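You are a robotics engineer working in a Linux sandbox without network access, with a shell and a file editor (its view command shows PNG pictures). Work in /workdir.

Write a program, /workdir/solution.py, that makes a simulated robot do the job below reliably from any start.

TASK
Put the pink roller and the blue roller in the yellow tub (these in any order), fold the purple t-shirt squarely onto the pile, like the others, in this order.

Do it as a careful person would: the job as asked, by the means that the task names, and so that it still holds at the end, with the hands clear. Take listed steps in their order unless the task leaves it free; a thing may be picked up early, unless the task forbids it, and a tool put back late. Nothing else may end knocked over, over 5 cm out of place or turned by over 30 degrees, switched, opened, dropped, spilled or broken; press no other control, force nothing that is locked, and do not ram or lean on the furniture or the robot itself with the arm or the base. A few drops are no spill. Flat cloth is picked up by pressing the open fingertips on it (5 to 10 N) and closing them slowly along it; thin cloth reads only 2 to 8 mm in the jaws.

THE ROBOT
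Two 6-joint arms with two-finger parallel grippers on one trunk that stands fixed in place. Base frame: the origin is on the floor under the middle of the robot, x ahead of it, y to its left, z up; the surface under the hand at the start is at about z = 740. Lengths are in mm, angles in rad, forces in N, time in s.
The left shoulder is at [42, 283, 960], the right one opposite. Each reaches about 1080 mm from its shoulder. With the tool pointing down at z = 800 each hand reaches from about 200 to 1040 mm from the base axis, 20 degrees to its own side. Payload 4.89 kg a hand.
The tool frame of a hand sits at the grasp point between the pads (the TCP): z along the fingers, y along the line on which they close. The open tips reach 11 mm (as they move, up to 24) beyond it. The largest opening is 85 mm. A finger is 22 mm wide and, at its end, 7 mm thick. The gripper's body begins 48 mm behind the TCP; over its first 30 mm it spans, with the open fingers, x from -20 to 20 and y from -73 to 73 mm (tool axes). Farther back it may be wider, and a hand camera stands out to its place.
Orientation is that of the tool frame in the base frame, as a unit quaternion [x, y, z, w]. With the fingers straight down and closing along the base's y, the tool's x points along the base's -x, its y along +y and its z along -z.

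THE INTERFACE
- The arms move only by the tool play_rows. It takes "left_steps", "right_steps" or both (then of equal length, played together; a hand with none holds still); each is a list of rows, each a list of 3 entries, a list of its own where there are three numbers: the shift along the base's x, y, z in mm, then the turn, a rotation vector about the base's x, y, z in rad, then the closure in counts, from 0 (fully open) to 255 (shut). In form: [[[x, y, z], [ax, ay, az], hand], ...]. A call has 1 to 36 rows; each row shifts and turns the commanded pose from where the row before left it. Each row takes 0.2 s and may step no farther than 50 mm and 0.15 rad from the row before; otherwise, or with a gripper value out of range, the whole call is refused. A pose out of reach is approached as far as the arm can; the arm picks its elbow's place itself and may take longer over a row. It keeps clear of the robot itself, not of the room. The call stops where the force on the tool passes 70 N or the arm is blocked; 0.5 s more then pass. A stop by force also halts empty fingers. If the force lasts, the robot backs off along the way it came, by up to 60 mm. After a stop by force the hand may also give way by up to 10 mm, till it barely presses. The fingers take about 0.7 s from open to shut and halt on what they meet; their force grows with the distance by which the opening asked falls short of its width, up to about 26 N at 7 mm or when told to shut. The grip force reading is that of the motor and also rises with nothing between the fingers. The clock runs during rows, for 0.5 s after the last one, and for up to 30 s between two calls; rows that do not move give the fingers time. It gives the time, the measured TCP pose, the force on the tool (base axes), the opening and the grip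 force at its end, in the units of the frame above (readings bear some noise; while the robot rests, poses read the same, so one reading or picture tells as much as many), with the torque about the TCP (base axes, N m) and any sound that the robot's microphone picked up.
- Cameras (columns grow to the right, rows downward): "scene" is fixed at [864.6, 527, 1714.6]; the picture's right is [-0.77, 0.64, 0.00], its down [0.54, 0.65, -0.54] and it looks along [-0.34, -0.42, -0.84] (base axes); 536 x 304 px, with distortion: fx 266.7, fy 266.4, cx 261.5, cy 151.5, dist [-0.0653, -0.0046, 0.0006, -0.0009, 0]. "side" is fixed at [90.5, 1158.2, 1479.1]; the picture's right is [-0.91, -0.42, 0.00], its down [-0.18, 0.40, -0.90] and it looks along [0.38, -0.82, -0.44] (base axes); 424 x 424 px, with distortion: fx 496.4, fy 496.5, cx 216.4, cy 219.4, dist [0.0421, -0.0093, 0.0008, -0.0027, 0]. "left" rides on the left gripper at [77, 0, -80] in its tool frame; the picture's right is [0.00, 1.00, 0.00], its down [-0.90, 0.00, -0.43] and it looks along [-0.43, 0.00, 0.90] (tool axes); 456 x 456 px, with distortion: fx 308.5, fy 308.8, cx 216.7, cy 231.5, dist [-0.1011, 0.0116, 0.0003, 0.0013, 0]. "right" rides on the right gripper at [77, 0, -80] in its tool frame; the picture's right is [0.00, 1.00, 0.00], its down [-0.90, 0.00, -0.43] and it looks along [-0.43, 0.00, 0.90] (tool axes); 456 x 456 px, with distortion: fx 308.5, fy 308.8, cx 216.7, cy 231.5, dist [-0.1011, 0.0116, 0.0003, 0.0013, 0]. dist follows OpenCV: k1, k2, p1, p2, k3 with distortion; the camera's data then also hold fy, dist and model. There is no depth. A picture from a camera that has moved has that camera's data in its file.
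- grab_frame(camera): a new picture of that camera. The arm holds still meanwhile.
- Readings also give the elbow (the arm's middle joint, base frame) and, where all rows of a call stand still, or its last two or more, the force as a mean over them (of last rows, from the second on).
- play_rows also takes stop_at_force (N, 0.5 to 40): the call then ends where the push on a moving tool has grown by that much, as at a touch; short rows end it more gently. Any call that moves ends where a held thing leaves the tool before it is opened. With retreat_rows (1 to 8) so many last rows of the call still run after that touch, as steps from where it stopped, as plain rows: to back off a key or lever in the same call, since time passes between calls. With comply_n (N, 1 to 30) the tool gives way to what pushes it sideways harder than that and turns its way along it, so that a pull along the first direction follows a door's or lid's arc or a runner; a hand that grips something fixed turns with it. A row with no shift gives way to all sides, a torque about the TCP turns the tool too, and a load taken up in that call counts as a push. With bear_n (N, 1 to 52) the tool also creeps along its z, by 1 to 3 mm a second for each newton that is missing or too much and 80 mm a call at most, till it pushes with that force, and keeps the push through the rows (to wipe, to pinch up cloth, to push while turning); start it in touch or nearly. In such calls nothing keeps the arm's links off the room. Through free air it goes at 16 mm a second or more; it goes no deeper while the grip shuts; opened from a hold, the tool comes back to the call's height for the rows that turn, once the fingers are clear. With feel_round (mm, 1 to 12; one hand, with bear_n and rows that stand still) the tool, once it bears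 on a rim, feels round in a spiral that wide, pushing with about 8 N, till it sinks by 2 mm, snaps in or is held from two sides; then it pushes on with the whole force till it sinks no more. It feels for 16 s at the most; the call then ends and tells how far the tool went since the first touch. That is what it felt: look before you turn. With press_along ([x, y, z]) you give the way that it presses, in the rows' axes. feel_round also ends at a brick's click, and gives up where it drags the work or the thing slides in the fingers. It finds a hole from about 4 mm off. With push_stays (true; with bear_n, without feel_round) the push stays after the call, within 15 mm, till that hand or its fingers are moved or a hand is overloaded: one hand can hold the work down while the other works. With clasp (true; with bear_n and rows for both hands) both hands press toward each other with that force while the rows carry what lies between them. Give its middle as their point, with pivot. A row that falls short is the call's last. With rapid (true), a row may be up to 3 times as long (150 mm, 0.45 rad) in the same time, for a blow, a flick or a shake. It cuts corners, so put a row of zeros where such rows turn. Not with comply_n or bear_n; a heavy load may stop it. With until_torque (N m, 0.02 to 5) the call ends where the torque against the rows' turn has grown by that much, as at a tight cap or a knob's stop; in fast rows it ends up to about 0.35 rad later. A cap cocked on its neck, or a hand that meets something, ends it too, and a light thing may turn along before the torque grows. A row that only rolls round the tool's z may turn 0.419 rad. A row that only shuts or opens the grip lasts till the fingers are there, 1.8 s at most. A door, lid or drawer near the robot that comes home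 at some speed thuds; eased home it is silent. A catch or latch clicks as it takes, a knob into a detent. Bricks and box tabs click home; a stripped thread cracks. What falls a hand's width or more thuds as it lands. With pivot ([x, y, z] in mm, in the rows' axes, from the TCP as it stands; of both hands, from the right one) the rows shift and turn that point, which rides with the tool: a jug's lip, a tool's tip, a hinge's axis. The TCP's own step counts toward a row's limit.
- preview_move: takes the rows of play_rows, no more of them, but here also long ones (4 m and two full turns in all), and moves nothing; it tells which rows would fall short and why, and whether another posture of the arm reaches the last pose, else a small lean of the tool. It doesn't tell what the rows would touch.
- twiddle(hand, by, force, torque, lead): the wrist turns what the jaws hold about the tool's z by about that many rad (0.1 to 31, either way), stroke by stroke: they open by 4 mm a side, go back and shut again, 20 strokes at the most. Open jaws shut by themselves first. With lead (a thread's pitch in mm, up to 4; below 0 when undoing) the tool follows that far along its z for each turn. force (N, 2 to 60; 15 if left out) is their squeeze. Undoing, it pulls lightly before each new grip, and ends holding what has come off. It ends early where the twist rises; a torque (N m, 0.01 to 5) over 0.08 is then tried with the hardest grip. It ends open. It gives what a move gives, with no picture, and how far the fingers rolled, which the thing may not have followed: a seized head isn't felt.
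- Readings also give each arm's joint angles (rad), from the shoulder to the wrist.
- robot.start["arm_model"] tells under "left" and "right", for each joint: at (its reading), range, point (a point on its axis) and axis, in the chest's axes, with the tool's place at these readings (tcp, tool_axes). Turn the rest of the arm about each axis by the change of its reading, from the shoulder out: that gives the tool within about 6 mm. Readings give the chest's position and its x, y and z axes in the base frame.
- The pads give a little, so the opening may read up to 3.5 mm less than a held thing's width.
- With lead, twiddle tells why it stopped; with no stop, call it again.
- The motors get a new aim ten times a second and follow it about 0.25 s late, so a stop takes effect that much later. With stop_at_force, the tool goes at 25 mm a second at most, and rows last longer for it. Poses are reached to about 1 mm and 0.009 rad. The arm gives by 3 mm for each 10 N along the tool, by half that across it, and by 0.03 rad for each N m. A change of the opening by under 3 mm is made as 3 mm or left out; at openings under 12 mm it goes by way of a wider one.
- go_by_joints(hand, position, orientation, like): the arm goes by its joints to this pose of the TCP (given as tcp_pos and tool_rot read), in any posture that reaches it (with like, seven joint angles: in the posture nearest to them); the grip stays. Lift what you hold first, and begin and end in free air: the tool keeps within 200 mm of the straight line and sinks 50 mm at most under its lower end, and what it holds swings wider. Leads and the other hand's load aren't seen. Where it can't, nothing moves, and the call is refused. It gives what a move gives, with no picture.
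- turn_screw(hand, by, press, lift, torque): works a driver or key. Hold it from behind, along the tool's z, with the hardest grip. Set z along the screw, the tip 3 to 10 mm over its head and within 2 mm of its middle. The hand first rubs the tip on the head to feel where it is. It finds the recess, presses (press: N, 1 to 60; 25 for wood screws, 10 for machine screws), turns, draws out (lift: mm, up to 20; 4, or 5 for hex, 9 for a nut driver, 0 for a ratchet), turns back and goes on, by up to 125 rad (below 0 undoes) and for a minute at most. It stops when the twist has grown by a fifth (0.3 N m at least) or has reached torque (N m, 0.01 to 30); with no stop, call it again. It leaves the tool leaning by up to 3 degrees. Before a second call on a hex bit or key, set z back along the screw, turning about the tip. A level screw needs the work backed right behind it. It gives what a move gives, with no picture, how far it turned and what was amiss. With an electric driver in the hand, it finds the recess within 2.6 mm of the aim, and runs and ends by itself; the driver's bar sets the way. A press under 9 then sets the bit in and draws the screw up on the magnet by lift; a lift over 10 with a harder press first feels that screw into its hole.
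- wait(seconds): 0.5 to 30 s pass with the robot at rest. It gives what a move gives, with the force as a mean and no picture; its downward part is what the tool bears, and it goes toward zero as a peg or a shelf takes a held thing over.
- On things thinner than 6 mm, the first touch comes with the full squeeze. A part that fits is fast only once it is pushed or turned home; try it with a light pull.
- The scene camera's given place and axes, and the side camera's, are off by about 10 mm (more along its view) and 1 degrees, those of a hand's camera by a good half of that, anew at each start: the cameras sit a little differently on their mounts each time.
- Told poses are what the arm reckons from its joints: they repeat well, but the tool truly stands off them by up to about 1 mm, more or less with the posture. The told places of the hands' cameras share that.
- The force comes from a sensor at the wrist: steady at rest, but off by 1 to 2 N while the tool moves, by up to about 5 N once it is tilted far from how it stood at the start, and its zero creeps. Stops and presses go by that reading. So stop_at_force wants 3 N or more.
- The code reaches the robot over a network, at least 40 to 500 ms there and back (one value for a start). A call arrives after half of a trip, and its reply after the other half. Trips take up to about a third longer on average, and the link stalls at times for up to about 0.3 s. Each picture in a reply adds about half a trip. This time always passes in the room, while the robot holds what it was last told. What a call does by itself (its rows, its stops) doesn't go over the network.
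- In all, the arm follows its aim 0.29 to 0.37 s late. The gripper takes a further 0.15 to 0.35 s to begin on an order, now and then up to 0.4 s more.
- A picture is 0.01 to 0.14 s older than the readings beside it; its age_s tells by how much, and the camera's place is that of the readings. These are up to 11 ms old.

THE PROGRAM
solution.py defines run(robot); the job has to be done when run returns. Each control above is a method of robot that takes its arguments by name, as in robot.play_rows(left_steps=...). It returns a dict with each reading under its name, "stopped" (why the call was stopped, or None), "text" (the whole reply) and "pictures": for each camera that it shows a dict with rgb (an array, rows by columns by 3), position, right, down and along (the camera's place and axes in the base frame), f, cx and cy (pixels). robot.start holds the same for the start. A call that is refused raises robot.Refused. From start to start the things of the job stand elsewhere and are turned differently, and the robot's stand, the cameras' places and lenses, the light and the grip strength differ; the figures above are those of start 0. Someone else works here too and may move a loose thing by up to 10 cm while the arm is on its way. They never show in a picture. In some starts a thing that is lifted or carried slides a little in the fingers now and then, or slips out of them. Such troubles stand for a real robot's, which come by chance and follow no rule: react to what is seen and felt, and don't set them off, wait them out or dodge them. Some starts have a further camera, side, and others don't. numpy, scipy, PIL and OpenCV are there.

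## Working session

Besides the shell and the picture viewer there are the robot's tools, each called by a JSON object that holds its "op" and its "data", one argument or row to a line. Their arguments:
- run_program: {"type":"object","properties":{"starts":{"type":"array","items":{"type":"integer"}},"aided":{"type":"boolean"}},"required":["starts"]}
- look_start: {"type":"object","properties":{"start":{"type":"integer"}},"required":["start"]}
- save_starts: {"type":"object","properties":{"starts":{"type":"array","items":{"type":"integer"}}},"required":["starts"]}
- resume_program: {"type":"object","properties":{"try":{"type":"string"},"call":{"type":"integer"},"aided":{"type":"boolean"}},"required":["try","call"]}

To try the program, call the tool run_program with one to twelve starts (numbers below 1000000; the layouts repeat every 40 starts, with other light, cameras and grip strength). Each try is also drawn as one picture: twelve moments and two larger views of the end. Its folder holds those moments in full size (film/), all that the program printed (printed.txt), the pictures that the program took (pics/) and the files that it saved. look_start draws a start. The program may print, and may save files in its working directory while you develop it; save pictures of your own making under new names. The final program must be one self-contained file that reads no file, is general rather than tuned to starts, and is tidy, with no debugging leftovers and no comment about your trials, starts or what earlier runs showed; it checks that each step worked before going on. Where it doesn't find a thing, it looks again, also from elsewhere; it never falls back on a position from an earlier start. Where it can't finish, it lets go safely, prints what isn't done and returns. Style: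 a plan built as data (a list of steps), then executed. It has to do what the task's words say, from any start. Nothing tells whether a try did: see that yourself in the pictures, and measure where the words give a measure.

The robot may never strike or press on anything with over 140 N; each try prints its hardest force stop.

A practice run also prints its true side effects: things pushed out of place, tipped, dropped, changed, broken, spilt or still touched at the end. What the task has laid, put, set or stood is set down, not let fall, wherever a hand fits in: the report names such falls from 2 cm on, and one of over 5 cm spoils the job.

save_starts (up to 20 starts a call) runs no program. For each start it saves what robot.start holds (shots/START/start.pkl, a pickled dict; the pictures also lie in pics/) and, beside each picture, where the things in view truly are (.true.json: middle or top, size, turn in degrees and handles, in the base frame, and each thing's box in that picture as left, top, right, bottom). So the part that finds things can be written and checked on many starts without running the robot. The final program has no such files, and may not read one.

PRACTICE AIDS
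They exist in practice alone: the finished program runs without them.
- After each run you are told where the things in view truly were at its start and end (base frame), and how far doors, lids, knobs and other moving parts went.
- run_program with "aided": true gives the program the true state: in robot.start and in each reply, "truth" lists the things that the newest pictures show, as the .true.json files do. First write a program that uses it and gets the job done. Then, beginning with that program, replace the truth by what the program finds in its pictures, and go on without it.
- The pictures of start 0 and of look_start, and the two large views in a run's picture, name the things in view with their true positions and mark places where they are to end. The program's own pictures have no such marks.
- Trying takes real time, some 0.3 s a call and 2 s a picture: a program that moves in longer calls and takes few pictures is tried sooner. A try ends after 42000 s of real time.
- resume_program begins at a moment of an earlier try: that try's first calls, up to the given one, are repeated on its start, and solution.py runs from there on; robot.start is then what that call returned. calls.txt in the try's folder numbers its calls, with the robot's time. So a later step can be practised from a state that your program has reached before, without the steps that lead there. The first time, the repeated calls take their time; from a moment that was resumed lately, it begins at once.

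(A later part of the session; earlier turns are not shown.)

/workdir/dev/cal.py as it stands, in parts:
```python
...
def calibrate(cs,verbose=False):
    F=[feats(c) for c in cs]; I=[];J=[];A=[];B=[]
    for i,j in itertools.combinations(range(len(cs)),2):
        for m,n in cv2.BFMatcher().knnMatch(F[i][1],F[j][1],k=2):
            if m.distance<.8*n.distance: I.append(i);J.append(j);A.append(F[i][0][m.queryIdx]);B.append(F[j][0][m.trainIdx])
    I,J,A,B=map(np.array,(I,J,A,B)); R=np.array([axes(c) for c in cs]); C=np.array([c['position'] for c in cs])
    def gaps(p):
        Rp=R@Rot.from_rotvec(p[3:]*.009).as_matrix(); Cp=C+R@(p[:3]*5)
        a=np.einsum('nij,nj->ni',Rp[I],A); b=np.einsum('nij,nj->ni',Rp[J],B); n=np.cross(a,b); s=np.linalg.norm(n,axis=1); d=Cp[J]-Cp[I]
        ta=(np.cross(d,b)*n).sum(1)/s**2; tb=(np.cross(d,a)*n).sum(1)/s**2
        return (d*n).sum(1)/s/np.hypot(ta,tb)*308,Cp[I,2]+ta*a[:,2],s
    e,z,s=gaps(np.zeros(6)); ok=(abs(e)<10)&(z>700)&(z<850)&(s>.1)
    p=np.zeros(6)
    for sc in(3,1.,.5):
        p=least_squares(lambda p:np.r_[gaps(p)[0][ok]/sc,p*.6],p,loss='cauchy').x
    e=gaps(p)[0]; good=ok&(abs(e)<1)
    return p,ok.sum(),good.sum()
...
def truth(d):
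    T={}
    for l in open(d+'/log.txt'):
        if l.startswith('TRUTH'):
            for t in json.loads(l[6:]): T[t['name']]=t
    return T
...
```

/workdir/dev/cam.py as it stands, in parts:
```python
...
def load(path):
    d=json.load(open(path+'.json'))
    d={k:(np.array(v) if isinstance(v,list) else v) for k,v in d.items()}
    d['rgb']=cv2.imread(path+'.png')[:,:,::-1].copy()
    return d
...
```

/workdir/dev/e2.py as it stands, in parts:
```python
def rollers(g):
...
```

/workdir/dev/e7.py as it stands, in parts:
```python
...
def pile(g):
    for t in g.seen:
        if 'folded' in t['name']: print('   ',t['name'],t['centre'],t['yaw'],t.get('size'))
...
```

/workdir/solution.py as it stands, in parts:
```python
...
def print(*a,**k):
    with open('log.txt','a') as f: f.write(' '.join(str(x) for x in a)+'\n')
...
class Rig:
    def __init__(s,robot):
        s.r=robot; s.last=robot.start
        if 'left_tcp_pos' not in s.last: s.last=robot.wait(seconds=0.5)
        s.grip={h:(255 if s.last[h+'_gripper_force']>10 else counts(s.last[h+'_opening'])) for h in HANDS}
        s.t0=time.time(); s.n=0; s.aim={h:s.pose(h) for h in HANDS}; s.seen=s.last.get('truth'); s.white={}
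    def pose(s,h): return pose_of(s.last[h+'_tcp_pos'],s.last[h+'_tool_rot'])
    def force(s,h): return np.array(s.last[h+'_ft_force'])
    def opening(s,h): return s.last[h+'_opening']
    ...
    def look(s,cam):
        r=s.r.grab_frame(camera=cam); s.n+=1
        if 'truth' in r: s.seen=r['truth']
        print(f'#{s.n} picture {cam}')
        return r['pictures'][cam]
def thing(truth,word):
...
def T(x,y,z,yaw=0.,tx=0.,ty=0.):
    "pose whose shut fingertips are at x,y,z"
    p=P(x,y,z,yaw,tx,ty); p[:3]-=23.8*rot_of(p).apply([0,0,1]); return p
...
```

View /workdir/v/a.png

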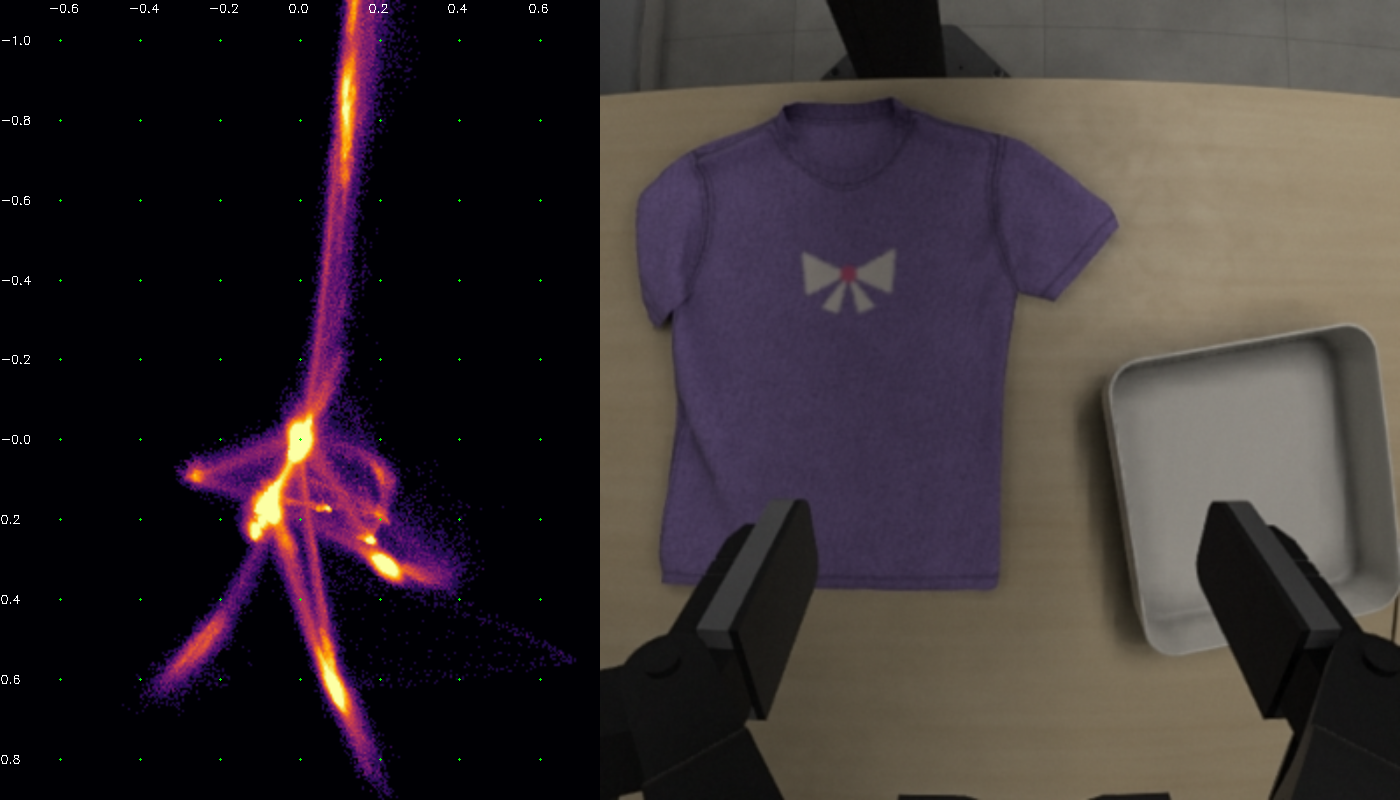

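```bash
mkdir -p /workdir/src; cd /workdir; cat > src/p1.py <<'E'
"""Put two rollers in a tub, then fold a t-shirt onto a pile of folded ones.

Lengths are in mm, angles in rad, all in the base frame. A pose is
[x, y, z, yaw, lean_x, lean_y]: where the shut fingertips are, the turn about
the vertical (0 closes along y), and how far the fingers point away from
straight down toward x and y.
"""
import itertools
from collections import namedtuple

import cv2
import numpy as np
from scipy import ndimage, optimize
from scipy.spatial.transform import Rotation

HANDS = ("left", "right")
SIDE = {"left": 1, "right": -1}
OTHER = {"left": "right", "right": "left"}
QUARTER = np.pi / 2
TABLE_Z = 740.0
FINGER = 23.8                       # shut fingertips beyond the TCP
CAMERA = np.array([77.0, 0.0, -80.0 - FINGER])
POINTING_DOWN = Rotation.from_quat([0, 1, 0, 0])


class Setback(Exception):
    """A step did not work out; the plan says where to take it up again."""


# ---------------------------------------------------------------- geometry

def unit(v):
    return np.asarray(v, float) / max(np.linalg.norm(v), 1e-9)


def heading(angle):
    return np.array([np.cos(angle), np.sin(angle)])


def angle_of(v):
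    return float(np.arctan2(v[1], v[0]))


def turned(points, angle):
    c, s = np.cos(angle), np.sin(angle)
    return np.asarray(points, float) @ np.array([[c, s], [-s, c]])


def nearest_turn(angle, near=0.0, period=np.pi):
    return near + (angle - near + period / 2) % period - period / 2


def pose(xy, height, yaw=0.0, lean=(0.0, 0.0)):
    """A pose with the shut fingertips this high over the table."""
    return np.array([xy[0], xy[1], TABLE_Z + height, yaw, lean[0], lean[1]], float)


def shifted(p, dx=0.0, dy=0.0, dz=0.0):
    return p + np.array([dx, dy, dz, 0, 0, 0])


def rotation_of(p):
    return Rotation.from_rotvec([p[5], -p[4], 0]) * Rotation.from_euler("z", p[3]) * POINTING_DOWN


def along_fingers(p):
    return rotation_of(p).apply([0, 0, 1])


def camera_pose(xy, height, pitch=-0.3, yaw=0.0):
    """The pose that puts the hand's camera there; at pitch -0.44 it looks straight down."""
    p = pose(xy, height, yaw, pitch * heading(yaw))
    p[:3] -= rotation_of(p).apply(CAMERA)
    return p


def tip_shortfall(opening):
    """How much shorter the fingers are at this opening than when shut."""
    return float(np.interp(opening, [20, 40, 60, 85], [0, 1.7, 5.3, 13.1]))


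def shoulder(hand):
    return np.array([60.0, 420.0 * SIDE[hand]])


def in_reach(hand, p, span=798.0):
    """Whether upper arm and forearm can bridge from the shoulder to this pose's wrist."""
    axis = along_fingers(p)
    wrist = p[:3] - (242 + FINGER) * axis - [*shoulder(hand), 960]
    swing = angle_of(wrist) + SIDE[hand] * np.arcsin(min(1, 133.3 / np.hypot(*wrist[:2])))
    normal = np.array([-np.sin(swing), np.cos(swing), 0])
    joint = wrist - 100 * unit(np.cross(axis, normal))
    return np.linalg.norm(joint - normal * (joint @ normal)) < span


def leaned(hand, p, toward=None, most=1.3):
    """The pose with its fingers leaning outward as far as reaching it needs."""
    toward = unit(p[:2] - shoulder(hand)) if toward is None else toward
    for amount in np.arange(0, most + 0.01, 0.05):
        q = np.r_[p[:4], p[4:] + amount * toward]
        if in_reach(hand, q):
            break
    return q


def each(make, hands=HANDS):
    return {hand: make(hand) for hand in hands}


# ---------------------------------------------------------------- pictures

UNKNOWN, WOOD, PURPLE, PINK, BLUE, YELLOW, GREEN, PALE = range(8)


class Eye:
    """What has been learnt about one hand camera: its colour cast and its seat on the mount."""

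    def __init__(self):
        self.wood = []
        self.offset = np.zeros(6)

    def colours(self, rgb):
        """A colour name for each pixel, from its tint relative to the table's wood."""
        light = np.log(cv2.GaussianBlur(rgb.astype(np.float32), (0, 0), 1.0) + 2)
        red, blue = light[..., 0] - light[..., 1], light[..., 2] - light[..., 1]
        bright = light.max(2)
        woody = (red - blue > 0.17) & (red - blue < 0.65) & (blue < -0.05) & (bright > 3.8)
        if woody.mean() > 0.15 or not self.wood:
            self.wood.append([np.median(a[woody]) for a in (red, blue, bright)])
        red0, blue0, bright0 = np.median(self.wood, axis=0)
        red, blue = red - red0, blue - blue0
        rules = [(bright < bright0 - 1.35, UNKNOWN),
                 (blue < -0.35, YELLOW),
                 ((blue > 0.33) & (red > -0.08) & (red < 0.6 * blue - 0.1), PURPLE),
                 ((blue > 0.3) & (red < -0.13), BLUE),
                 ((blue > 0.15) & (red > 0.11), PINK),
                 ((blue < 0.17) & (red < -0.16), GREEN),
                 ((blue < 0.085) & (abs(red) < 0.09), WOOD),
                 (bright > bright0 - 0.6, PALE)]
        return np.select(*zip(*rules), UNKNOWN)

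    def calibrate(self, pictures):
        """Find the offset with which the rays to the same spots in several pictures meet."""
        features = [p.features() for p in pictures]
        pairs = [(i, j, features[i][0][best.queryIdx], features[j][0][best.trainIdx])
                 for i, j in itertools.combinations(range(len(pictures)), 2)
                 if min(len(features[i][0]), len(features[j][0])) > 1
                 for best, second in cv2.BFMatcher().knnMatch(features[i][1], features[j][1], k=2)
                 if best.distance < 0.8 * second.distance]
        if len(pairs) < 12:
            return
        first, second, ray1, ray2 = map(np.array, zip(*pairs))
        scale = np.repeat([5.0, 0.009], 3)

        def misses(x):
            origins, axes = map(np.array, zip(*[p.mounted(x * scale) for p in pictures]))
            a = np.einsum("nij,nj->ni", axes[first], ray1)
            b = np.einsum("nij,nj->ni", axes[second], ray2)
            base, normal = origins[second] - origins[first], np.cross(a, b)
            spread = np.linalg.norm(normal, axis=1) + 1e-9
            along = [(np.cross(base, r) * normal).sum(1) / spread ** 2 for r in (b, a)]
            gap = (base * normal).sum(1) / spread / np.hypot(*along) * pictures[0].focal[0]
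            return gap, origins[first, 2] + along[0] * a[:, 2] - TABLE_Z, spread

        x = np.zeros(6)
        gap, height, spread = misses(x)
        usable = (abs(gap) < 10) & (height > -40) & (height < 110) & (spread > 0.1)
        for noise in (3.0, 1.0, 0.5):
            x = optimize.least_squares(lambda x: np.r_[misses(x)[0][usable] / noise, 0.6 * x],
                                       x, loss="cauchy").x
        self.offset = x * scale
        note("calibrated", x, usable.sum())


class Picture:
    """A hand camera's picture with its colours and its geometry."""

    def __init__(self, shot, eye):
        self.eye, self.rgb = eye, np.asarray(shot["rgb"])
        self.told_origin = np.asarray(shot["position"], float)
        self.told_axes = np.stack([shot["right"], shot["down"], shot["along"]], 1)
        self.focal = np.array([shot["f"], shot.get("fy", shot["f"])])
        self.middle = np.array([shot["cx"], shot["cy"]])
        self.distortion = np.asarray(shot.get("dist", np.zeros(5)), float)
        self.colour = eye.colours(self.rgb)

    def mounted(self, offset=None):
        offset = self.eye.offset if offset is None else offset
        return (self.told_origin + self.told_axes @ offset[:3],
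                self.told_axes @ Rotation.from_rotvec(offset[3:]).as_matrix())

    def own_rays(self, pixels):
        plain = (np.asarray(pixels, float).reshape(-1, 1, 2) - self.middle) / self.focal
        plain = cv2.undistortPoints(plain, np.eye(3), self.distortion).reshape(-1, 2)
        rays = np.c_[plain, np.ones(len(plain))]
        return rays / np.linalg.norm(rays, axis=1, keepdims=True)

    def places(self, mask, height):
        """Where the masked pixels lie if they are this high over the table."""
        if not mask.any():
            return np.zeros((0, 2))
        origin, axes = self.mounted()
        rays = self.own_rays(np.argwhere(mask)[:, ::-1]) @ axes.T
        return origin[:2] + rays[:, :2] * (TABLE_Z + height - origin[2]) / np.minimum(rays[:, 2:], -0.05)

    def pixels(self, xy, height):
        origin, axes = self.mounted()
        seen = (np.concatenate([xy, np.full_like(xy[..., :1], TABLE_Z + height)], -1) - origin) @ axes
        plain = np.clip(seen[..., :2] / np.maximum(seen[..., 2:], 1.0), -1.2, 1.2)
        r2 = (plain ** 2).sum(-1, keepdims=True)
        return plain * (1 + self.distortion[0] * r2 + self.distortion[1] * r2 ** 2) * self.focal + self.middle

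    def mask(self, *colours):
        return np.isin(self.colour, colours)

    def blobs(self, *colours, least=60):
        """The connected patches of these colours, the largest first."""
        mask = ndimage.binary_closing(np.pad(self.mask(*colours), 3, mode="edge"), iterations=2)
        labels, _ = ndimage.label(ndimage.binary_opening(mask, iterations=1)[3:-3, 3:-3])
        sizes = np.bincount(labels.ravel())[1:]
        return [ndimage.binary_fill_holes(labels == i + 1) for i in np.argsort(-sizes)[:6] if sizes[i] >= least]

    def outline(self, blob):
        """The blob's edge pixels, leaving out those where something hides it."""
        hidden = ndimage.binary_opening(self.mask(UNKNOWN), iterations=3)
        edge = blob & ~ndimage.binary_erosion(blob, border_value=1)
        return edge & ~ndimage.binary_dilation(hidden, iterations=5)

    def features(self):
        grey = cv2.cvtColor(self.rgb, cv2.COLOR_RGB2GRAY)
        grey = np.clip(grey * (190 / np.percentile(grey, 90)), 0, 255).astype(np.uint8)
        clear = np.ones(grey.shape, np.uint8)
        clear[265:, :175] = clear[265:, 285:] = clear[425:] = 0      # the fingers
        sift = cv2.SIFT_create(600, contrastThreshold=0.012, enable_precise_upscale=True)
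        points, descriptors = sift.detectAndCompute(grey, clear)
        return (self.own_rays([p.pt for p in points]) if points else []), descriptors


# ---------------------------------------------------------------- the arms

class Rig:
    """Moves the hands through poses and keeps track of what they were last told."""

    def __init__(self, robot):
        self.robot, self.reading = robot, robot.start
        self.eyes = each(lambda hand: Eye())
        self.aim = each(self.measured)
        self.jaws = each(self.opening)

    def measured(self, hand, near=0.0):
        turn = Rotation.from_quat(self.reading[hand + "_tool_rot"])
        axis = turn.apply([0, 0, 1])
        lean = unit(axis[:2]) * np.arctan2(np.hypot(*axis[:2]), -axis[2])
        upright = Rotation.from_rotvec([lean[1], -lean[0], 0]).inv() * turn * POINTING_DOWN.inv()
        yaw = nearest_turn(upright.as_rotvec()[2], near, 2 * np.pi)
        return np.r_[self.reading[hand + "_tcp_pos"] + FINGER * axis, yaw, lean]

    def opening(self, hand):
        return self.reading[hand + "_opening"]

    def force(self, hand):
        return np.array(self.reading[hand + "_ft_force"], float)

    def look(self, hand):
        return Picture(self.robot.grab_frame(camera=hand)["pictures"][hand], self.eyes[hand])

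    def rows(self, legs, hands):
        """Cut straight legs into rows; gives each hand's rows and the poses they lead to."""
        rows, poses = each(lambda hand: [], hands), each(lambda hand: [self.aim[hand]], hands)
        jaws = dict(self.jaws)
        for leg in legs:
            jaws.update(leg.get("jaws", {}))
            change = each(lambda hand: leg.get(hand, poses[hand][-1]) - poses[hand][-1], hands)
            need = max(max(np.linalg.norm(c[:3]) / leg.get("step", 46), np.linalg.norm(c[3:]) / 0.135)
                       for c in change.values())
            count = max(leg.get("rows", 1), int(np.ceil(need - 1e-6)))
            for hand, _ in itertools.product(hands, range(count)):
                a = poses[hand][-1]
                b = a + change[hand] / count
                shift = b[:3] - a[:3] - FINGER * (along_fingers(b) - along_fingers(a))
                turn = (rotation_of(b) * rotation_of(a).inv()).as_rotvec()
                closure = int(np.clip(round(255 * (1 - jaws[hand] / 85)), 0, 255))
                rows[hand].append([shift.tolist(), turn.tolist(), closure])
                poses[hand].append(b)
        return rows, poses

    def attempt(self, *legs, **options):
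        """Move through the legs; gives None, or why the move ended early.

        A leg maps hands to poses; "jaws" maps hands to openings, "step" is the
        longest row and "rows" the least number of them.
        """
        hands = [h for h in HANDS if any(h in leg or h in leg.get("jaws", {}) for leg in legs)]
        rows, poses = self.rows(legs, hands)
        for first in range(0, len(rows[hands[0]]), 36):
            part = each(lambda hand: rows[hand][first:first + 36], hands)
            self.reading = self.robot.play_rows(**{h + "_steps": part[h] for h in hands}, **options)
            why = self.reading["stopped"] or ("out of reach" if "out of reach" in self.reading["text"] else None)
            for hand in hands:
                told = poses[hand][first + len(part[hand])]
                there = self.measured(hand, told[3] if not why else (told[3] + self.aim[hand][3]) / 2)
                slack = 3 + 0.35 * np.linalg.norm(self.force(hand))
                astray = why or np.linalg.norm(there[:3] - told[:3]) > slack
                self.aim[hand] = there if astray else told
                closures = [row[2] for row in part[hand]]
                ordered = 85 * (1 - closures[-1] / 255)
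                if not why or len(set(closures)) == 1:
                    self.jaws[hand] = ordered
            if why:
                return why
        return None

    def go(self, *legs, **options):
        why = self.attempt(*legs, **options)
        if why:
            raise Setback("the move ended early: " + why)

    def let_go(self):
        """Lower what the hands may hold, open them and take them up."""
        for hand in HANDS:
            if self.jaws[hand] < 1 and self.opening(hand) > 20:
                self.attempt({hand: np.r_[self.aim[hand][:2], TABLE_Z + 3, self.aim[hand][3:]]}, stop_at_force=5)
        self.attempt({"jaws": each(lambda hand: max(self.jaws[hand], 45))})
        self.attempt(each(lambda h: leaned(h, shifted(self.aim[h], dz=max(0, TABLE_Z + 130 - self.aim[h][2])))))


E
cat > src/p2.py <<'E'
# ---------------------------------------------------------------- the room

Box = namedtuple("Box", "centre yaw half")      # half[0] lies along heading(yaw)
TUB_LEVELS = ((50, 0), (25, 2), (2, 5))         # (height, inset) of a thing's outline
PILE_LEVELS = ((34, 3), (22, 0), (8, 0))
ROLLER_RADIUS = 16.5
BASKET_RIM = 60


def outside(box, points, rounding=12):
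    """How far points lie outside a box; below 0 inside."""
    over = abs(turned(points - box.centre, -box.yaw)) - box.half + rounding
    return np.linalg.norm(np.maximum(over, 0), axis=-1) + np.minimum(over.max(-1), 0) - rounding


def bounding_box(points):
    """The smallest box round the points, with its long side first."""
    centre, size, degrees = cv2.minAreaRect(points.astype(np.float32))
    yaw = np.radians(degrees) + (QUARTER if size[0] < size[1] else 0)
    return Box(np.array(centre), nearest_turn(yaw), np.array([max(size), min(size)]) / 2)


def fit_box(picture, blob, levels, half=None):
    """The upright box whose outline in the picture is the blob's, and how far it misses."""
    edge = picture.outline(blob)
    if edge.sum() < 60:
        return None, np.inf
    rims = [(picture.places(edge, height), inset) for height, inset in levels]
    guess = bounding_box(picture.places(blob, levels[0][0]))

    def box_of(x):
        return Box(x[:2], x[2] / 100, x[3:] if half is None else half)

    def misses(x):
        return np.min([outside(box_of(x), rim) + inset for rim, inset in rims], axis=0)

    fits = [optimize.least_squares(misses, np.r_[guess.centre, 100 * yaw, guess.half if half is None else []],
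                                   loss="soft_l1", f_scale=2.0, max_nfev=40)
            for yaw in ([guess.yaw] if half is None else [guess.yaw, guess.yaw + QUARTER])]
    best = min(fits, key=lambda fit: fit.cost)
    return box_of(best.x), float(np.mean(abs(best.fun)))


def area(points):
    return cv2.contourArea(cv2.convexHull(points.astype(np.float32)))


def find_blob(pictures, colours, height, least, most, near=None):
    """The picture and blob that show a thing of these colours and this area best."""
    found = []
    for picture in pictures:
        for blob in picture.blobs(*colours):
            points = picture.places(blob, height)
            if least < area(points) < most:
                away = 0 if near is None else np.linalg.norm(points.mean(0) - near)
                found.append((area(points) / most - away / 100, picture, blob))
    return max(found, key=lambda f: f[0])[1:] if found else (None, None)


def table_edge(pictures):
    """The x of the table's edge in front of the robot."""
    wood = np.vstack([p.places(blob, 0) for p in pictures for blob in p.blobs(WOOD, least=3000)])
    strips = [wood[abs(wood[:, 1] - y) < 15, 0] for y in range(-240, 241, 30)]
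    return float(np.median([strip.min() for strip in strips if len(strip)]))


class Job:
    """What is known about the table and the things on it."""

    def __init__(self, robot):
        self.rig = Rig(robot)
        self.edge = None            # x of the table's near edge
        self.middle = None          # y of the free part of the table
        self.tub = self.pile = self.pile_home = self.basket = None
        self.rollers = {}           # colour: where it was last seen
        self.shirt = None

    def overview(self, hand, xy, height=470, pitch=-0.3):
        """The pose from which a hand's camera sees what lies round xy."""
        p = camera_pose((min(xy[0], self.edge + 400), xy[1]), height, pitch)
        while not in_reach(hand, p):
            pitch += 0.04
            p = camera_pose((min(xy[0], self.edge + 400) - 450 * (pitch + 0.3), xy[1]), height, pitch)
        return p

    def rest(self, hand):
        """A pose that is out of the other arm's way."""
        return pose((self.edge / 2 + 330, 380 * SIDE[hand]), 330)

    def look_down(self, hand, xy, height=400):
        lift = leaned(hand, shifted(self.rig.aim[hand], dz=max(0, TABLE_Z + 110 - self.rig.aim[hand][2])))
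        self.rig.go({hand: lift}, {hand: self.overview(hand, xy, height), "jaws": {hand: 85}})
        return self.rig.look(hand)

    def search(self, what, colours, height, least, most, near):
        """Find a thing with the right hand's camera, looking round if it is not where it was."""
        spots = [near] + [(self.edge + ahead, y) for y in (-400, -100) for ahead in (150, 400)]
        for spot in spots:
            for _ in range(3):
                picture = self.look_down("right", (spot[0], max(spot[1], self.rightmost)))
                picture, blob = find_blob([picture], colours, height, least, most, spot)
                if picture is None:
                    break
                there = picture.places(blob, height).mean(0)
                if np.linalg.norm(there - spot) < 60:
                    return picture, blob
                spot = there
        raise Setback(f"the {what} is not to be seen")

    def find_tub(self):
        picture, blob = self.search("tub", [YELLOW], 45, 6000, 40000, self.tub.centre)
        self.tub = fit_box(picture, blob, TUB_LEVELS)[0] or self.tub
        note("tub", self.tub)
        return picture

    def find_pile(self):
        picture, blob = self.search("pile", [PINK, GREEN], 30, 25000, 90000, self.pile.centre)
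        box = fit_box(picture, blob, PILE_LEVELS)[0] or self.pile
        self.pile = Box(box.centre, nearest_turn(box.yaw), box.half)
        note("pile", self.pile)


def survey(job):
    """Look the table over from several sides, calibrate the cameras and find the things."""
    rig = job.rig
    pictures = each(lambda hand: [])

    def take(make):
        rig.go({**each(make), "jaws": each(lambda hand: 85)})
        for hand in HANDS:
            pictures[hand].append(rig.look(hand))

    take(lambda hand: camera_pose((430, 290 * SIDE[hand] - 40), 510))
    edge = table_edge(pictures["left"] + pictures["right"])
    take(lambda hand: camera_pose((min(edge + 330, 740), 335 * SIDE[hand] - 35), 490, -0.1))
    take(lambda hand: pose((edge + 250, 230 * SIDE[hand]), 316, QUARTER * SIDE[hand]))
    take(lambda hand: pose((edge + 200, 330 * SIDE[hand]), 236))
    take(lambda hand: pose((edge + 250, 330 * SIDE[hand]), 336, -1.2 * SIDE[hand], (-0.15, 0.2 * SIDE[hand])))
    take(lambda hand: camera_pose((edge + 200, 230 * SIDE[hand] - 40), 430, -0.2))
    for hand in HANDS:
        rig.eyes[hand].calibrate(pictures[hand])
    locate(job, pictures)


def locate(job, pictures):
    """Set down where the table's edge, the tub, the pile, the rollers and the basket are."""
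    job.edge = table_edge([pictures[hand][i] for hand in HANDS for i in (0, -1)])

    def roughly(colours, height, least, most):
        picture, blob = find_blob(pictures["right"], colours, height, least, most)
        points = np.array([(job.edge + 250, -400.0)]) if picture is None else picture.places(blob, height)
        return bounding_box(points)

    job.tub = roughly([YELLOW], 45, 4000, 40000)
    job.pile = roughly([PINK, GREEN], 30, 15000, 90000)
    job.rightmost = job.pile.centre[1] + 40
    for colour in (PINK, BLUE):
        job.rollers[colour] = roughly([colour], ROLLER_RADIUS, 900, 3200).centre
    picture, blob = find_blob(pictures["left"], [PURPLE], 45, 8000, 200000)
    job.basket = np.array([job.edge + 390, 350]) if picture is None else picture.places(blob, 45).mean(0)
    note("edge", job.edge, "tub", job.tub, "pile", job.pile, "rollers", job.rollers, "shirt", job.basket)


# ---------------------------------------------------------------- the rollers

def roller_in(picture, colour, near):
    """The roller of this colour as a box, or None."""
    picture, blob = find_blob([picture], [colour], ROLLER_RADIUS, 800, 3400, near)
    if picture is None:
        return None
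    points = picture.places(blob, ROLLER_RADIUS)
    box = bounding_box(points)
    return Box(points.mean(0), box.yaw, box.half) if box.half[1] > 9 else None


def in_tub(job, picture, colour):
    """Where this colour shows within the tub's rim, or None."""
    points = picture.places(picture.mask(colour), ROLLER_RADIUS + 4)
    points = points[outside(job.tub, points) < 0]
    return points.mean(0) if len(points) > 150 else None


def pick_roller(job, colour):
    rig = job.rig
    picture, blob = job.search("roller", [colour], ROLLER_RADIUS, 800, 3400, job.rollers[colour])
    roller = roller_in(picture, colour, job.rollers[colour])
    for _ in range(4):
        if roller is None:
            raise Setback("the roller is no longer there")
        above = pose(roller.centre, 75, nearest_turn(roller.yaw, 0.3))
        rig.go({"right": above, "jaws": {"right": 52}})
        job.rollers[colour] = roller.centre
        roller = roller_in(rig.look("right"), colour, roller.centre)
        note("roller", roller)
        if roller and np.linalg.norm(roller.centre - above[:2]) < 15:
            break
    else:
        raise Setback("the roller does not lie still")
    yaw = nearest_turn(roller.yaw, above[3])
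    rig.go({"right": pose(roller.centre, 42, yaw)})
    rig.go({"right": pose(roller.centre, 4, yaw)}, stop_at_force=8)
    rig.go({"jaws": {"right": 0}})
    if abs(rig.opening("right") - 2 * ROLLER_RADIUS) > 6:
        raise Setback("the roller is not in the jaws")


def put_roller(job, colour):
    """Lay a roller in the tub, beside one that may lie there already."""
    rig = job.rig
    picture = job.find_tub()
    if in_tub(job, picture, colour) is not None:
        return
    there = in_tub(job, picture, PINK + BLUE - colour)
    end = 1 if there is None else -np.sign((there - job.tub.centre) @ heading(job.tub.yaw))
    pick_roller(job, colour)
    for _ in range(3):
        yaw = nearest_turn(job.tub.yaw + QUARTER)
        spot = job.tub.centre + end * heading(job.tub.yaw) * (job.tub.half[0] - 48)
        rig.go({"right": np.r_[rig.aim["right"][:2], TABLE_Z + 70, rig.aim["right"][3:]]},
               {"right": pose(job.tub.centre + 25 * heading(yaw), 85, yaw)})
        picture = rig.look("right")
        blob = next(iter(picture.blobs(YELLOW, least=1500)), None)
        box, miss = (None, np.inf) if blob is None else fit_box(picture, blob, TUB_LEVELS, job.tub.half)
        note("tub again", box, miss)
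        if box is None:
            raise Setback("the tub is no longer there")
        if np.linalg.norm(box.centre - job.tub.centre) < 10 or miss > 3:
            break
        job.tub = Box(box.centre, nearest_turn(box.yaw, job.tub.yaw), box.half)
    rig.go({"right": pose(spot, 70, yaw)}, {"right": pose(spot, 58, yaw)})
    rig.attempt({"right": pose(spot, 9, yaw)}, stop_at_force=6)
    if rig.aim["right"][2] > TABLE_Z + 24 and rig.opening("right") > 20:
        rig.attempt({"right": pose(job.tub.centre, 70, yaw)})
        rig.attempt({"right": pose(job.tub.centre, 9, yaw)}, stop_at_force=6)
    rig.go({"jaws": {"right": 43}}, {"right": shifted(rig.aim["right"], dz=90)})
    if in_tub(job, job.find_tub(), colour) is None:
        raise Setback("the roller is not in the tub")


E
cat > src/dev_head.py <<'E'
import time as _time, builtins as _b, os as _os
np.set_printoptions(suppress=True,precision=1,linewidth=250)
def _f(x):
    if isinstance(x,(float,np.floating)): return '%.3g'%x if abs(x)<10 else '%.0f'%x
    if isinstance(x,np.ndarray): return '['+' '.join(_f(v) for v in x)+']'
    if isinstance(x,dict): return '{'+' '.join(f'{k}:{_f(v)}' for k,v in x.items())+'}'
    if isinstance(x,(tuple,list)): return '('+' '.join(_f(v) for v in x)+')'
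    return str(x)
def note(*a):
    s=' '.join(_f(x) for x in a)
    if _os.environ.get('NOTE'): _b.print(s); return
    with open('log.txt','a') as f: f.write(s+'\n')
class Spy:
    def __init__(s,r): s.r=r; s.start=r.start; s.Refused=r.Refused; s.n=0; s.t0=_time.time(); s.truth=None
    def __getattr__(s,name):
        def call(**kw):
            t=_time.time(); out=getattr(s.r,name)(**kw); s.n+=1
            if 'truth' in out: s.truth=out['truth']
            if name=='grab_frame':
                note(f'#{s.n} picture',kw['camera'])
                for t in (out.get('truth') or []):
                    if 'own_corners' in t: note('   TRUTH',t['name'][:6],t['own_corners'],'neck',t.get('neck'),'open',t.get('lies_open'))
            elif 't' in out:
                hs=[h for h in HANDS if h+'_steps' in kw]
                note(f"#{s.n} t={out['t']} rows={len(kw[hs[0]+'_steps']) if hs else 0} real={_time.time()-s.t0:.0f}",*[f"{h[0]}:{_f(np.round(out[h+'_tcp_pos']))} F{_f(np.array(out[h+'_ft_force']))} o={out[h+'_opening']}" for h in hs],{k:v for k,v in kw.items() if 'steps' not in k} or '',(out['stopped'] or '')[:70],*[l[:200] for l in out['text'].split('\n') if 'reach' in l])
            return out
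        return call
    def side(s):
        try: s.grab_frame(camera='side')
        except s.Refused: s.grab_frame(camera='scene')
E
cat > dev/build.py <<'E'
import sys,re,glob
mode=sys.argv[1]
parts=[open(f).read() for f in sorted(glob.glob('/workdir/src/p[0-9].py'))]
src=''.join(parts)
if mode=='final':
    src='\n'.join(l for l in src.split('\n') if not re.match(r'\s*note\(',l))
    open('/workdir/solution.py','w').write(src.rstrip()+'\n')
else:
    src+='\n'+open('/workdir/src/dev_head.py').read()
    open('/workdir/dev/sol.py','w').write(src)
    if mode!='lib':
        open('/workdir/solution.py','w').write(src+'\n'+''.join(open(f).read() for f in sys.argv[2:]))
E
cat > dev/off.py <<'E'
import os,sys,glob,json,time; os.environ['NOTE']='1'
os.system('python3 /workdir/dev/build.py lib')
sys.path.insert(0,'/workdir/dev')
from sol import *
import sol
from cam import load
def pics(d,h): return sorted(glob.glob(f'{d}/pics/*{h}.png'))
E
cat > /tmp/t2.py <<'E'
exec(open('dev/off.py').read())
from cal import truth
for d in sorted(glob.glob('runs/015_*')):
    job=Job.__new__(Job); job.rollers={}; T=truth(d); print(d[9:],{k[:9]:(t.get('centre') or t.get('top'))[:2]+[t['yaw']] for k,t in T.items() if any(w in k for w in('roller','tub','fold'))})
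    eyes=each(lambda h:Eye()); t=time.time()
    P=each(lambda h:[Picture(load(f[:-4]),eyes[h]) for f in pics(d,h)[1:]])
    sol.note=lambda *a:0
    for h in HANDS: eyes[h].calibrate(P[h])
    t1=time.time(); sol.note=note
    locate(job,P)
    p,b=find_blob(P['right'],[YELLOW],45,6000,40000); r=fit_box(p,b,TUB_LEVELS)
    p,b=find_blob(P['right'],[PINK,GREEN],30,25000,90000); note('   fit',r,fit_box(p,b,PILE_LEVELS) if p else None,'time',t1-t,time.time()-t1)
E
python3 /tmp/t2.py
```

```text
start1 {'pink roll': [640.0, -169.0, 160.0], 'roller tu': [548.0, -436.0, -114.0], 'blue roll': [638.0, -284.0, -143.0], 'yellow tu': [548.0, -436.0, -114.0], 'folded pi': [828.0, -531.0, -89.0], 'folded gr': [836.0, -526.0, -91.0]}
edge 444 tub ([553 -425] 1.16 [85 55]) pile ([820 -518] 1.55 [116 113]) rollers {3:[642 -176] 4:[634 -290]} shirt [793 361]
   fit (([550 -432] 1.16 [71 53]) 1.19) (([823 -529] 1.59 [101 109]) 2.47) time 0.598 0.665
start12 {'pink roll': [590.0, -207.0, -7.0], 'roller tu': [462.0, -394.0, -106.0], 'blue roll': [503.0, -179.0, 170.0], 'yellow tu': [462.0, -394.0, -106.0], 'folded pi': [728.0, -531.0, -89.0], 'folded gr': [736.0, -526.0, -91.0]}
edge 347 tub ([463 -388] 1.29 [83 56]) pile ([720 -522] 1.54 [117 113]) rollers {3:[639 -619] 4:[502 -176]} shirt [734 363]
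   fit (([462 -393] 1.29 [72 54]) 0.792) (([723 -532] 1.59 [102 110]) 3.14) time 0.689 0.632
start17 {'pink roll': [452.0, -235.0, 172.0], 'roller tu': [353.0, -483.0, -94.0], 'blue roll': [366.0, -293.0, -27.0], 'yellow tu': [353.0, -483.0, -94.0], 'folded pi': [578.0, -581.0, -89.0], 'folded gr': [586.0, -576.0, -91.0]}
edge 195 tub ([354 -472] 1.5 [88 57]) pile ([573 -577] -1.51 [118 116]) rollers {3:[451 -233] 4:[364 -296]} shirt [566 297]
   fit (([354 -480] 1.5 [72 55]) 0.984) (([572 -580] -1.54 [100 110]) 2.71) time 0.7 0.638
start19 {'pink roll': [789.0, -246.0, 28.0], 'roller tu': [686.0, -475.0, -62.0], 'blue roll': [713.0, -175.0, 27.0], 'yellow tu': [686.0, -475.0, -62.0], 'folded pi': [928.0, -531.0, -89.0], 'folded gr': [936.0, -526.0, -91.0]}
edge 538 tub ([691 -469] -1.11 [82 63]) pile ([924 -525] 1.52 [119 114]) rollers {3:[789 -247] 4:[712 -175]} shirt [912 361]
   fit (([687 -475] -1.09 [73 52]) 0.929) (([926 -535] 1.58 [102 112]) 3.21) time 0.542 0.554
start21 {'pink roll': [484.0, -149.0, -166.0], 'roller tu': [376.0, -348.0, -81.0], 'blue roll': [476.0, -69.0, 101.0], 'yellow tu': [376.0, -348.0, -81.0], 'folded pi': [628.0, -431.0, -89.0], 'folded gr': [636.0, -426.0, -91.0]}
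edge 246 tub ([377 -347] -1.43 [79 58]) pile ([625 -427] 0.00905 [115 111]) rollers {3:[486 -144] 4:[478 -63]} shirt [596 444]
   fit (([376 -348] -1.42 [73 53]) 0.673) (([625 -433] 0.00627 [111 102]) 2.95) time 0.568 0.676
start27 {'pink roll': [702.0, -270.0, 174.0], 'roller tu': [682.0, -600.0, -81.0], 'blue roll': [748.0, -358.0, 158.0], 'yellow tu': [682.0, -600.0, -81.0], 'folded pi': [928.0, -630.0, -89.0], 'folded gr': [937.0, -626.0, -91.0]}
edge 537 tub ([679 -582] -1.44 [94 59]) pile ([923 -622] -1.56 [120 116]) rollers {3:[884 -572] 4:[746 -361]} shirt [897 256]
   fit (([679 -595] -1.41 [73 53]) 0.946) (([922 -625] -1.57 [96 111]) 2.43) time 0.626 0.539
start31 {'pink roll': [642.0, -224.0, 8.0], 'roller tu': [601.0, -536.0, -68.0], 'blue roll': [728.0, -357.0, 149.0], 'folded pi': [878.0, -580.0, -89.0], 'folded gr': [887.0, -576.0, -91.0], 'yellow tu': [601.0, -536.0, -68.0]}
edge 493 tub ([602 -531] -1.19 [89 66]) pile ([877 -579] -1.54 [122 117]) rollers {3:[640 -224] 4:[727 -357]} shirt [868 312]
   fit (([599 -541] -1.18 [75 54]) 0.96) (([880 -586] -1.55 [104 114]) 2.91) time 0.535 0.62
start34 {'pink roll': [535.0, -377.0, 11.0], 'roller tu': [407.0, -627.0, -102.0], 'blue roll': [466.0, -380.0, -145.0], 'yellow tu': [407.0, -627.0, -102.0]}
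edge 295 tub ([412 -605] 1.37 [95 56]) pile ([674 -668] -1.55 [119 115]) rollers {3:[532 -382] 4:[468 -379]} shirt [702 243]
   fit (([409 -620] 1.36 [71 54]) 0.918) (([674 -671] -1.58 [94 109]) 2.23) time 0.606 0.559
start37 {'pink roll': [700.0, -100.0, 41.0], 'roller tu': [589.0, -359.0, -76.0], 'blue roll': [634.0, -109.0, 148.0], 'yellow tu': [589.0, -359.0, -76.0], 'folded pi': [828.0, -431.0, -89.0], 'folded gr': [836.0, -426.0, -91.0]}
edge 444 tub ([593 -354] -1.33 [77 57]) pile ([824 -432] 0.0123 [114 103]) rollers {3:[698 -101] 4:[638 -110]} shirt [771 486]
   fit (([591 -355] -1.33 [72 51]) 0.748) (([824 -433] -0.00753 [111 100]) 2.39) time 0.632 0.649
start39 {'pink roll': [740.0, -180.0, 6.0], 'roller tu': [692.0, -434.0, -104.0], 'blue roll': [712.0, -261.0, 30.0], 'yellow tu': [692.0, -434.0, -104.0], 'folded pi': [928.0, -531.0, -89.0], 'folded gr': [936.0, -526.0, -91.0]}
edge 539 tub ([696 -427] 1.3 [86 57]) pile ([925 -523] 1.56 [117 113]) rollers {3:[740 -176] 4:[713 -261]} shirt [901 341]
   fit (([695 -434] 1.32 [72 54]) 0.782) (([927 -533] 1.59 [103 111]) 2.53) time 0.519 0.55
start4 {'pink roll': [361.0, -221.0, 16.0], 'roller tu': [369.0, -515.0, -88.0], 'blue roll': [341.0, -334.0, -32.0], 'folded pi': [578.0, -581.0, -89.0], 'folded gr': [586.0, -576.0, -91.0], 'yellow tu': [369.0, -515.0, -88.0]}
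edge 196 tub ([368 -507] -1.54 [89 58]) pile ([576 -578] 1.57 [120 117]) rollers {3:[360 -223] 4:[340 -335]} shirt [583 317]
   fit (([368 -517] -1.52 [73 54]) 0.655) (([576 -586] 1.59 [102 114]) 2.82) time 0.615 0.642
start7 {'pink roll': [754.0, -177.0, 164.0], 'roller tu': [667.0, -381.0, -89.0], 'blue roll': [645.0, -191.0, 5.0], 'yellow tu': [667.0, -381.0, -89.0], 'folded pi': [878.0, -481.0, -89.0], 'folded gr': [886.0, -476.0, -91.0]}
edge 492 tub ([667 -372] -1.56 [81 57]) pile ([872 -472] 0.0226 [115 113]) rollers {3:[751 -177] 4:[645 -190]} shirt [891 409]
   fit (([666 -377] -1.55 [72 53]) 0.751) (([873 -479] 0.0192 [113 102]) 2.59) time 0.562 0.646
```

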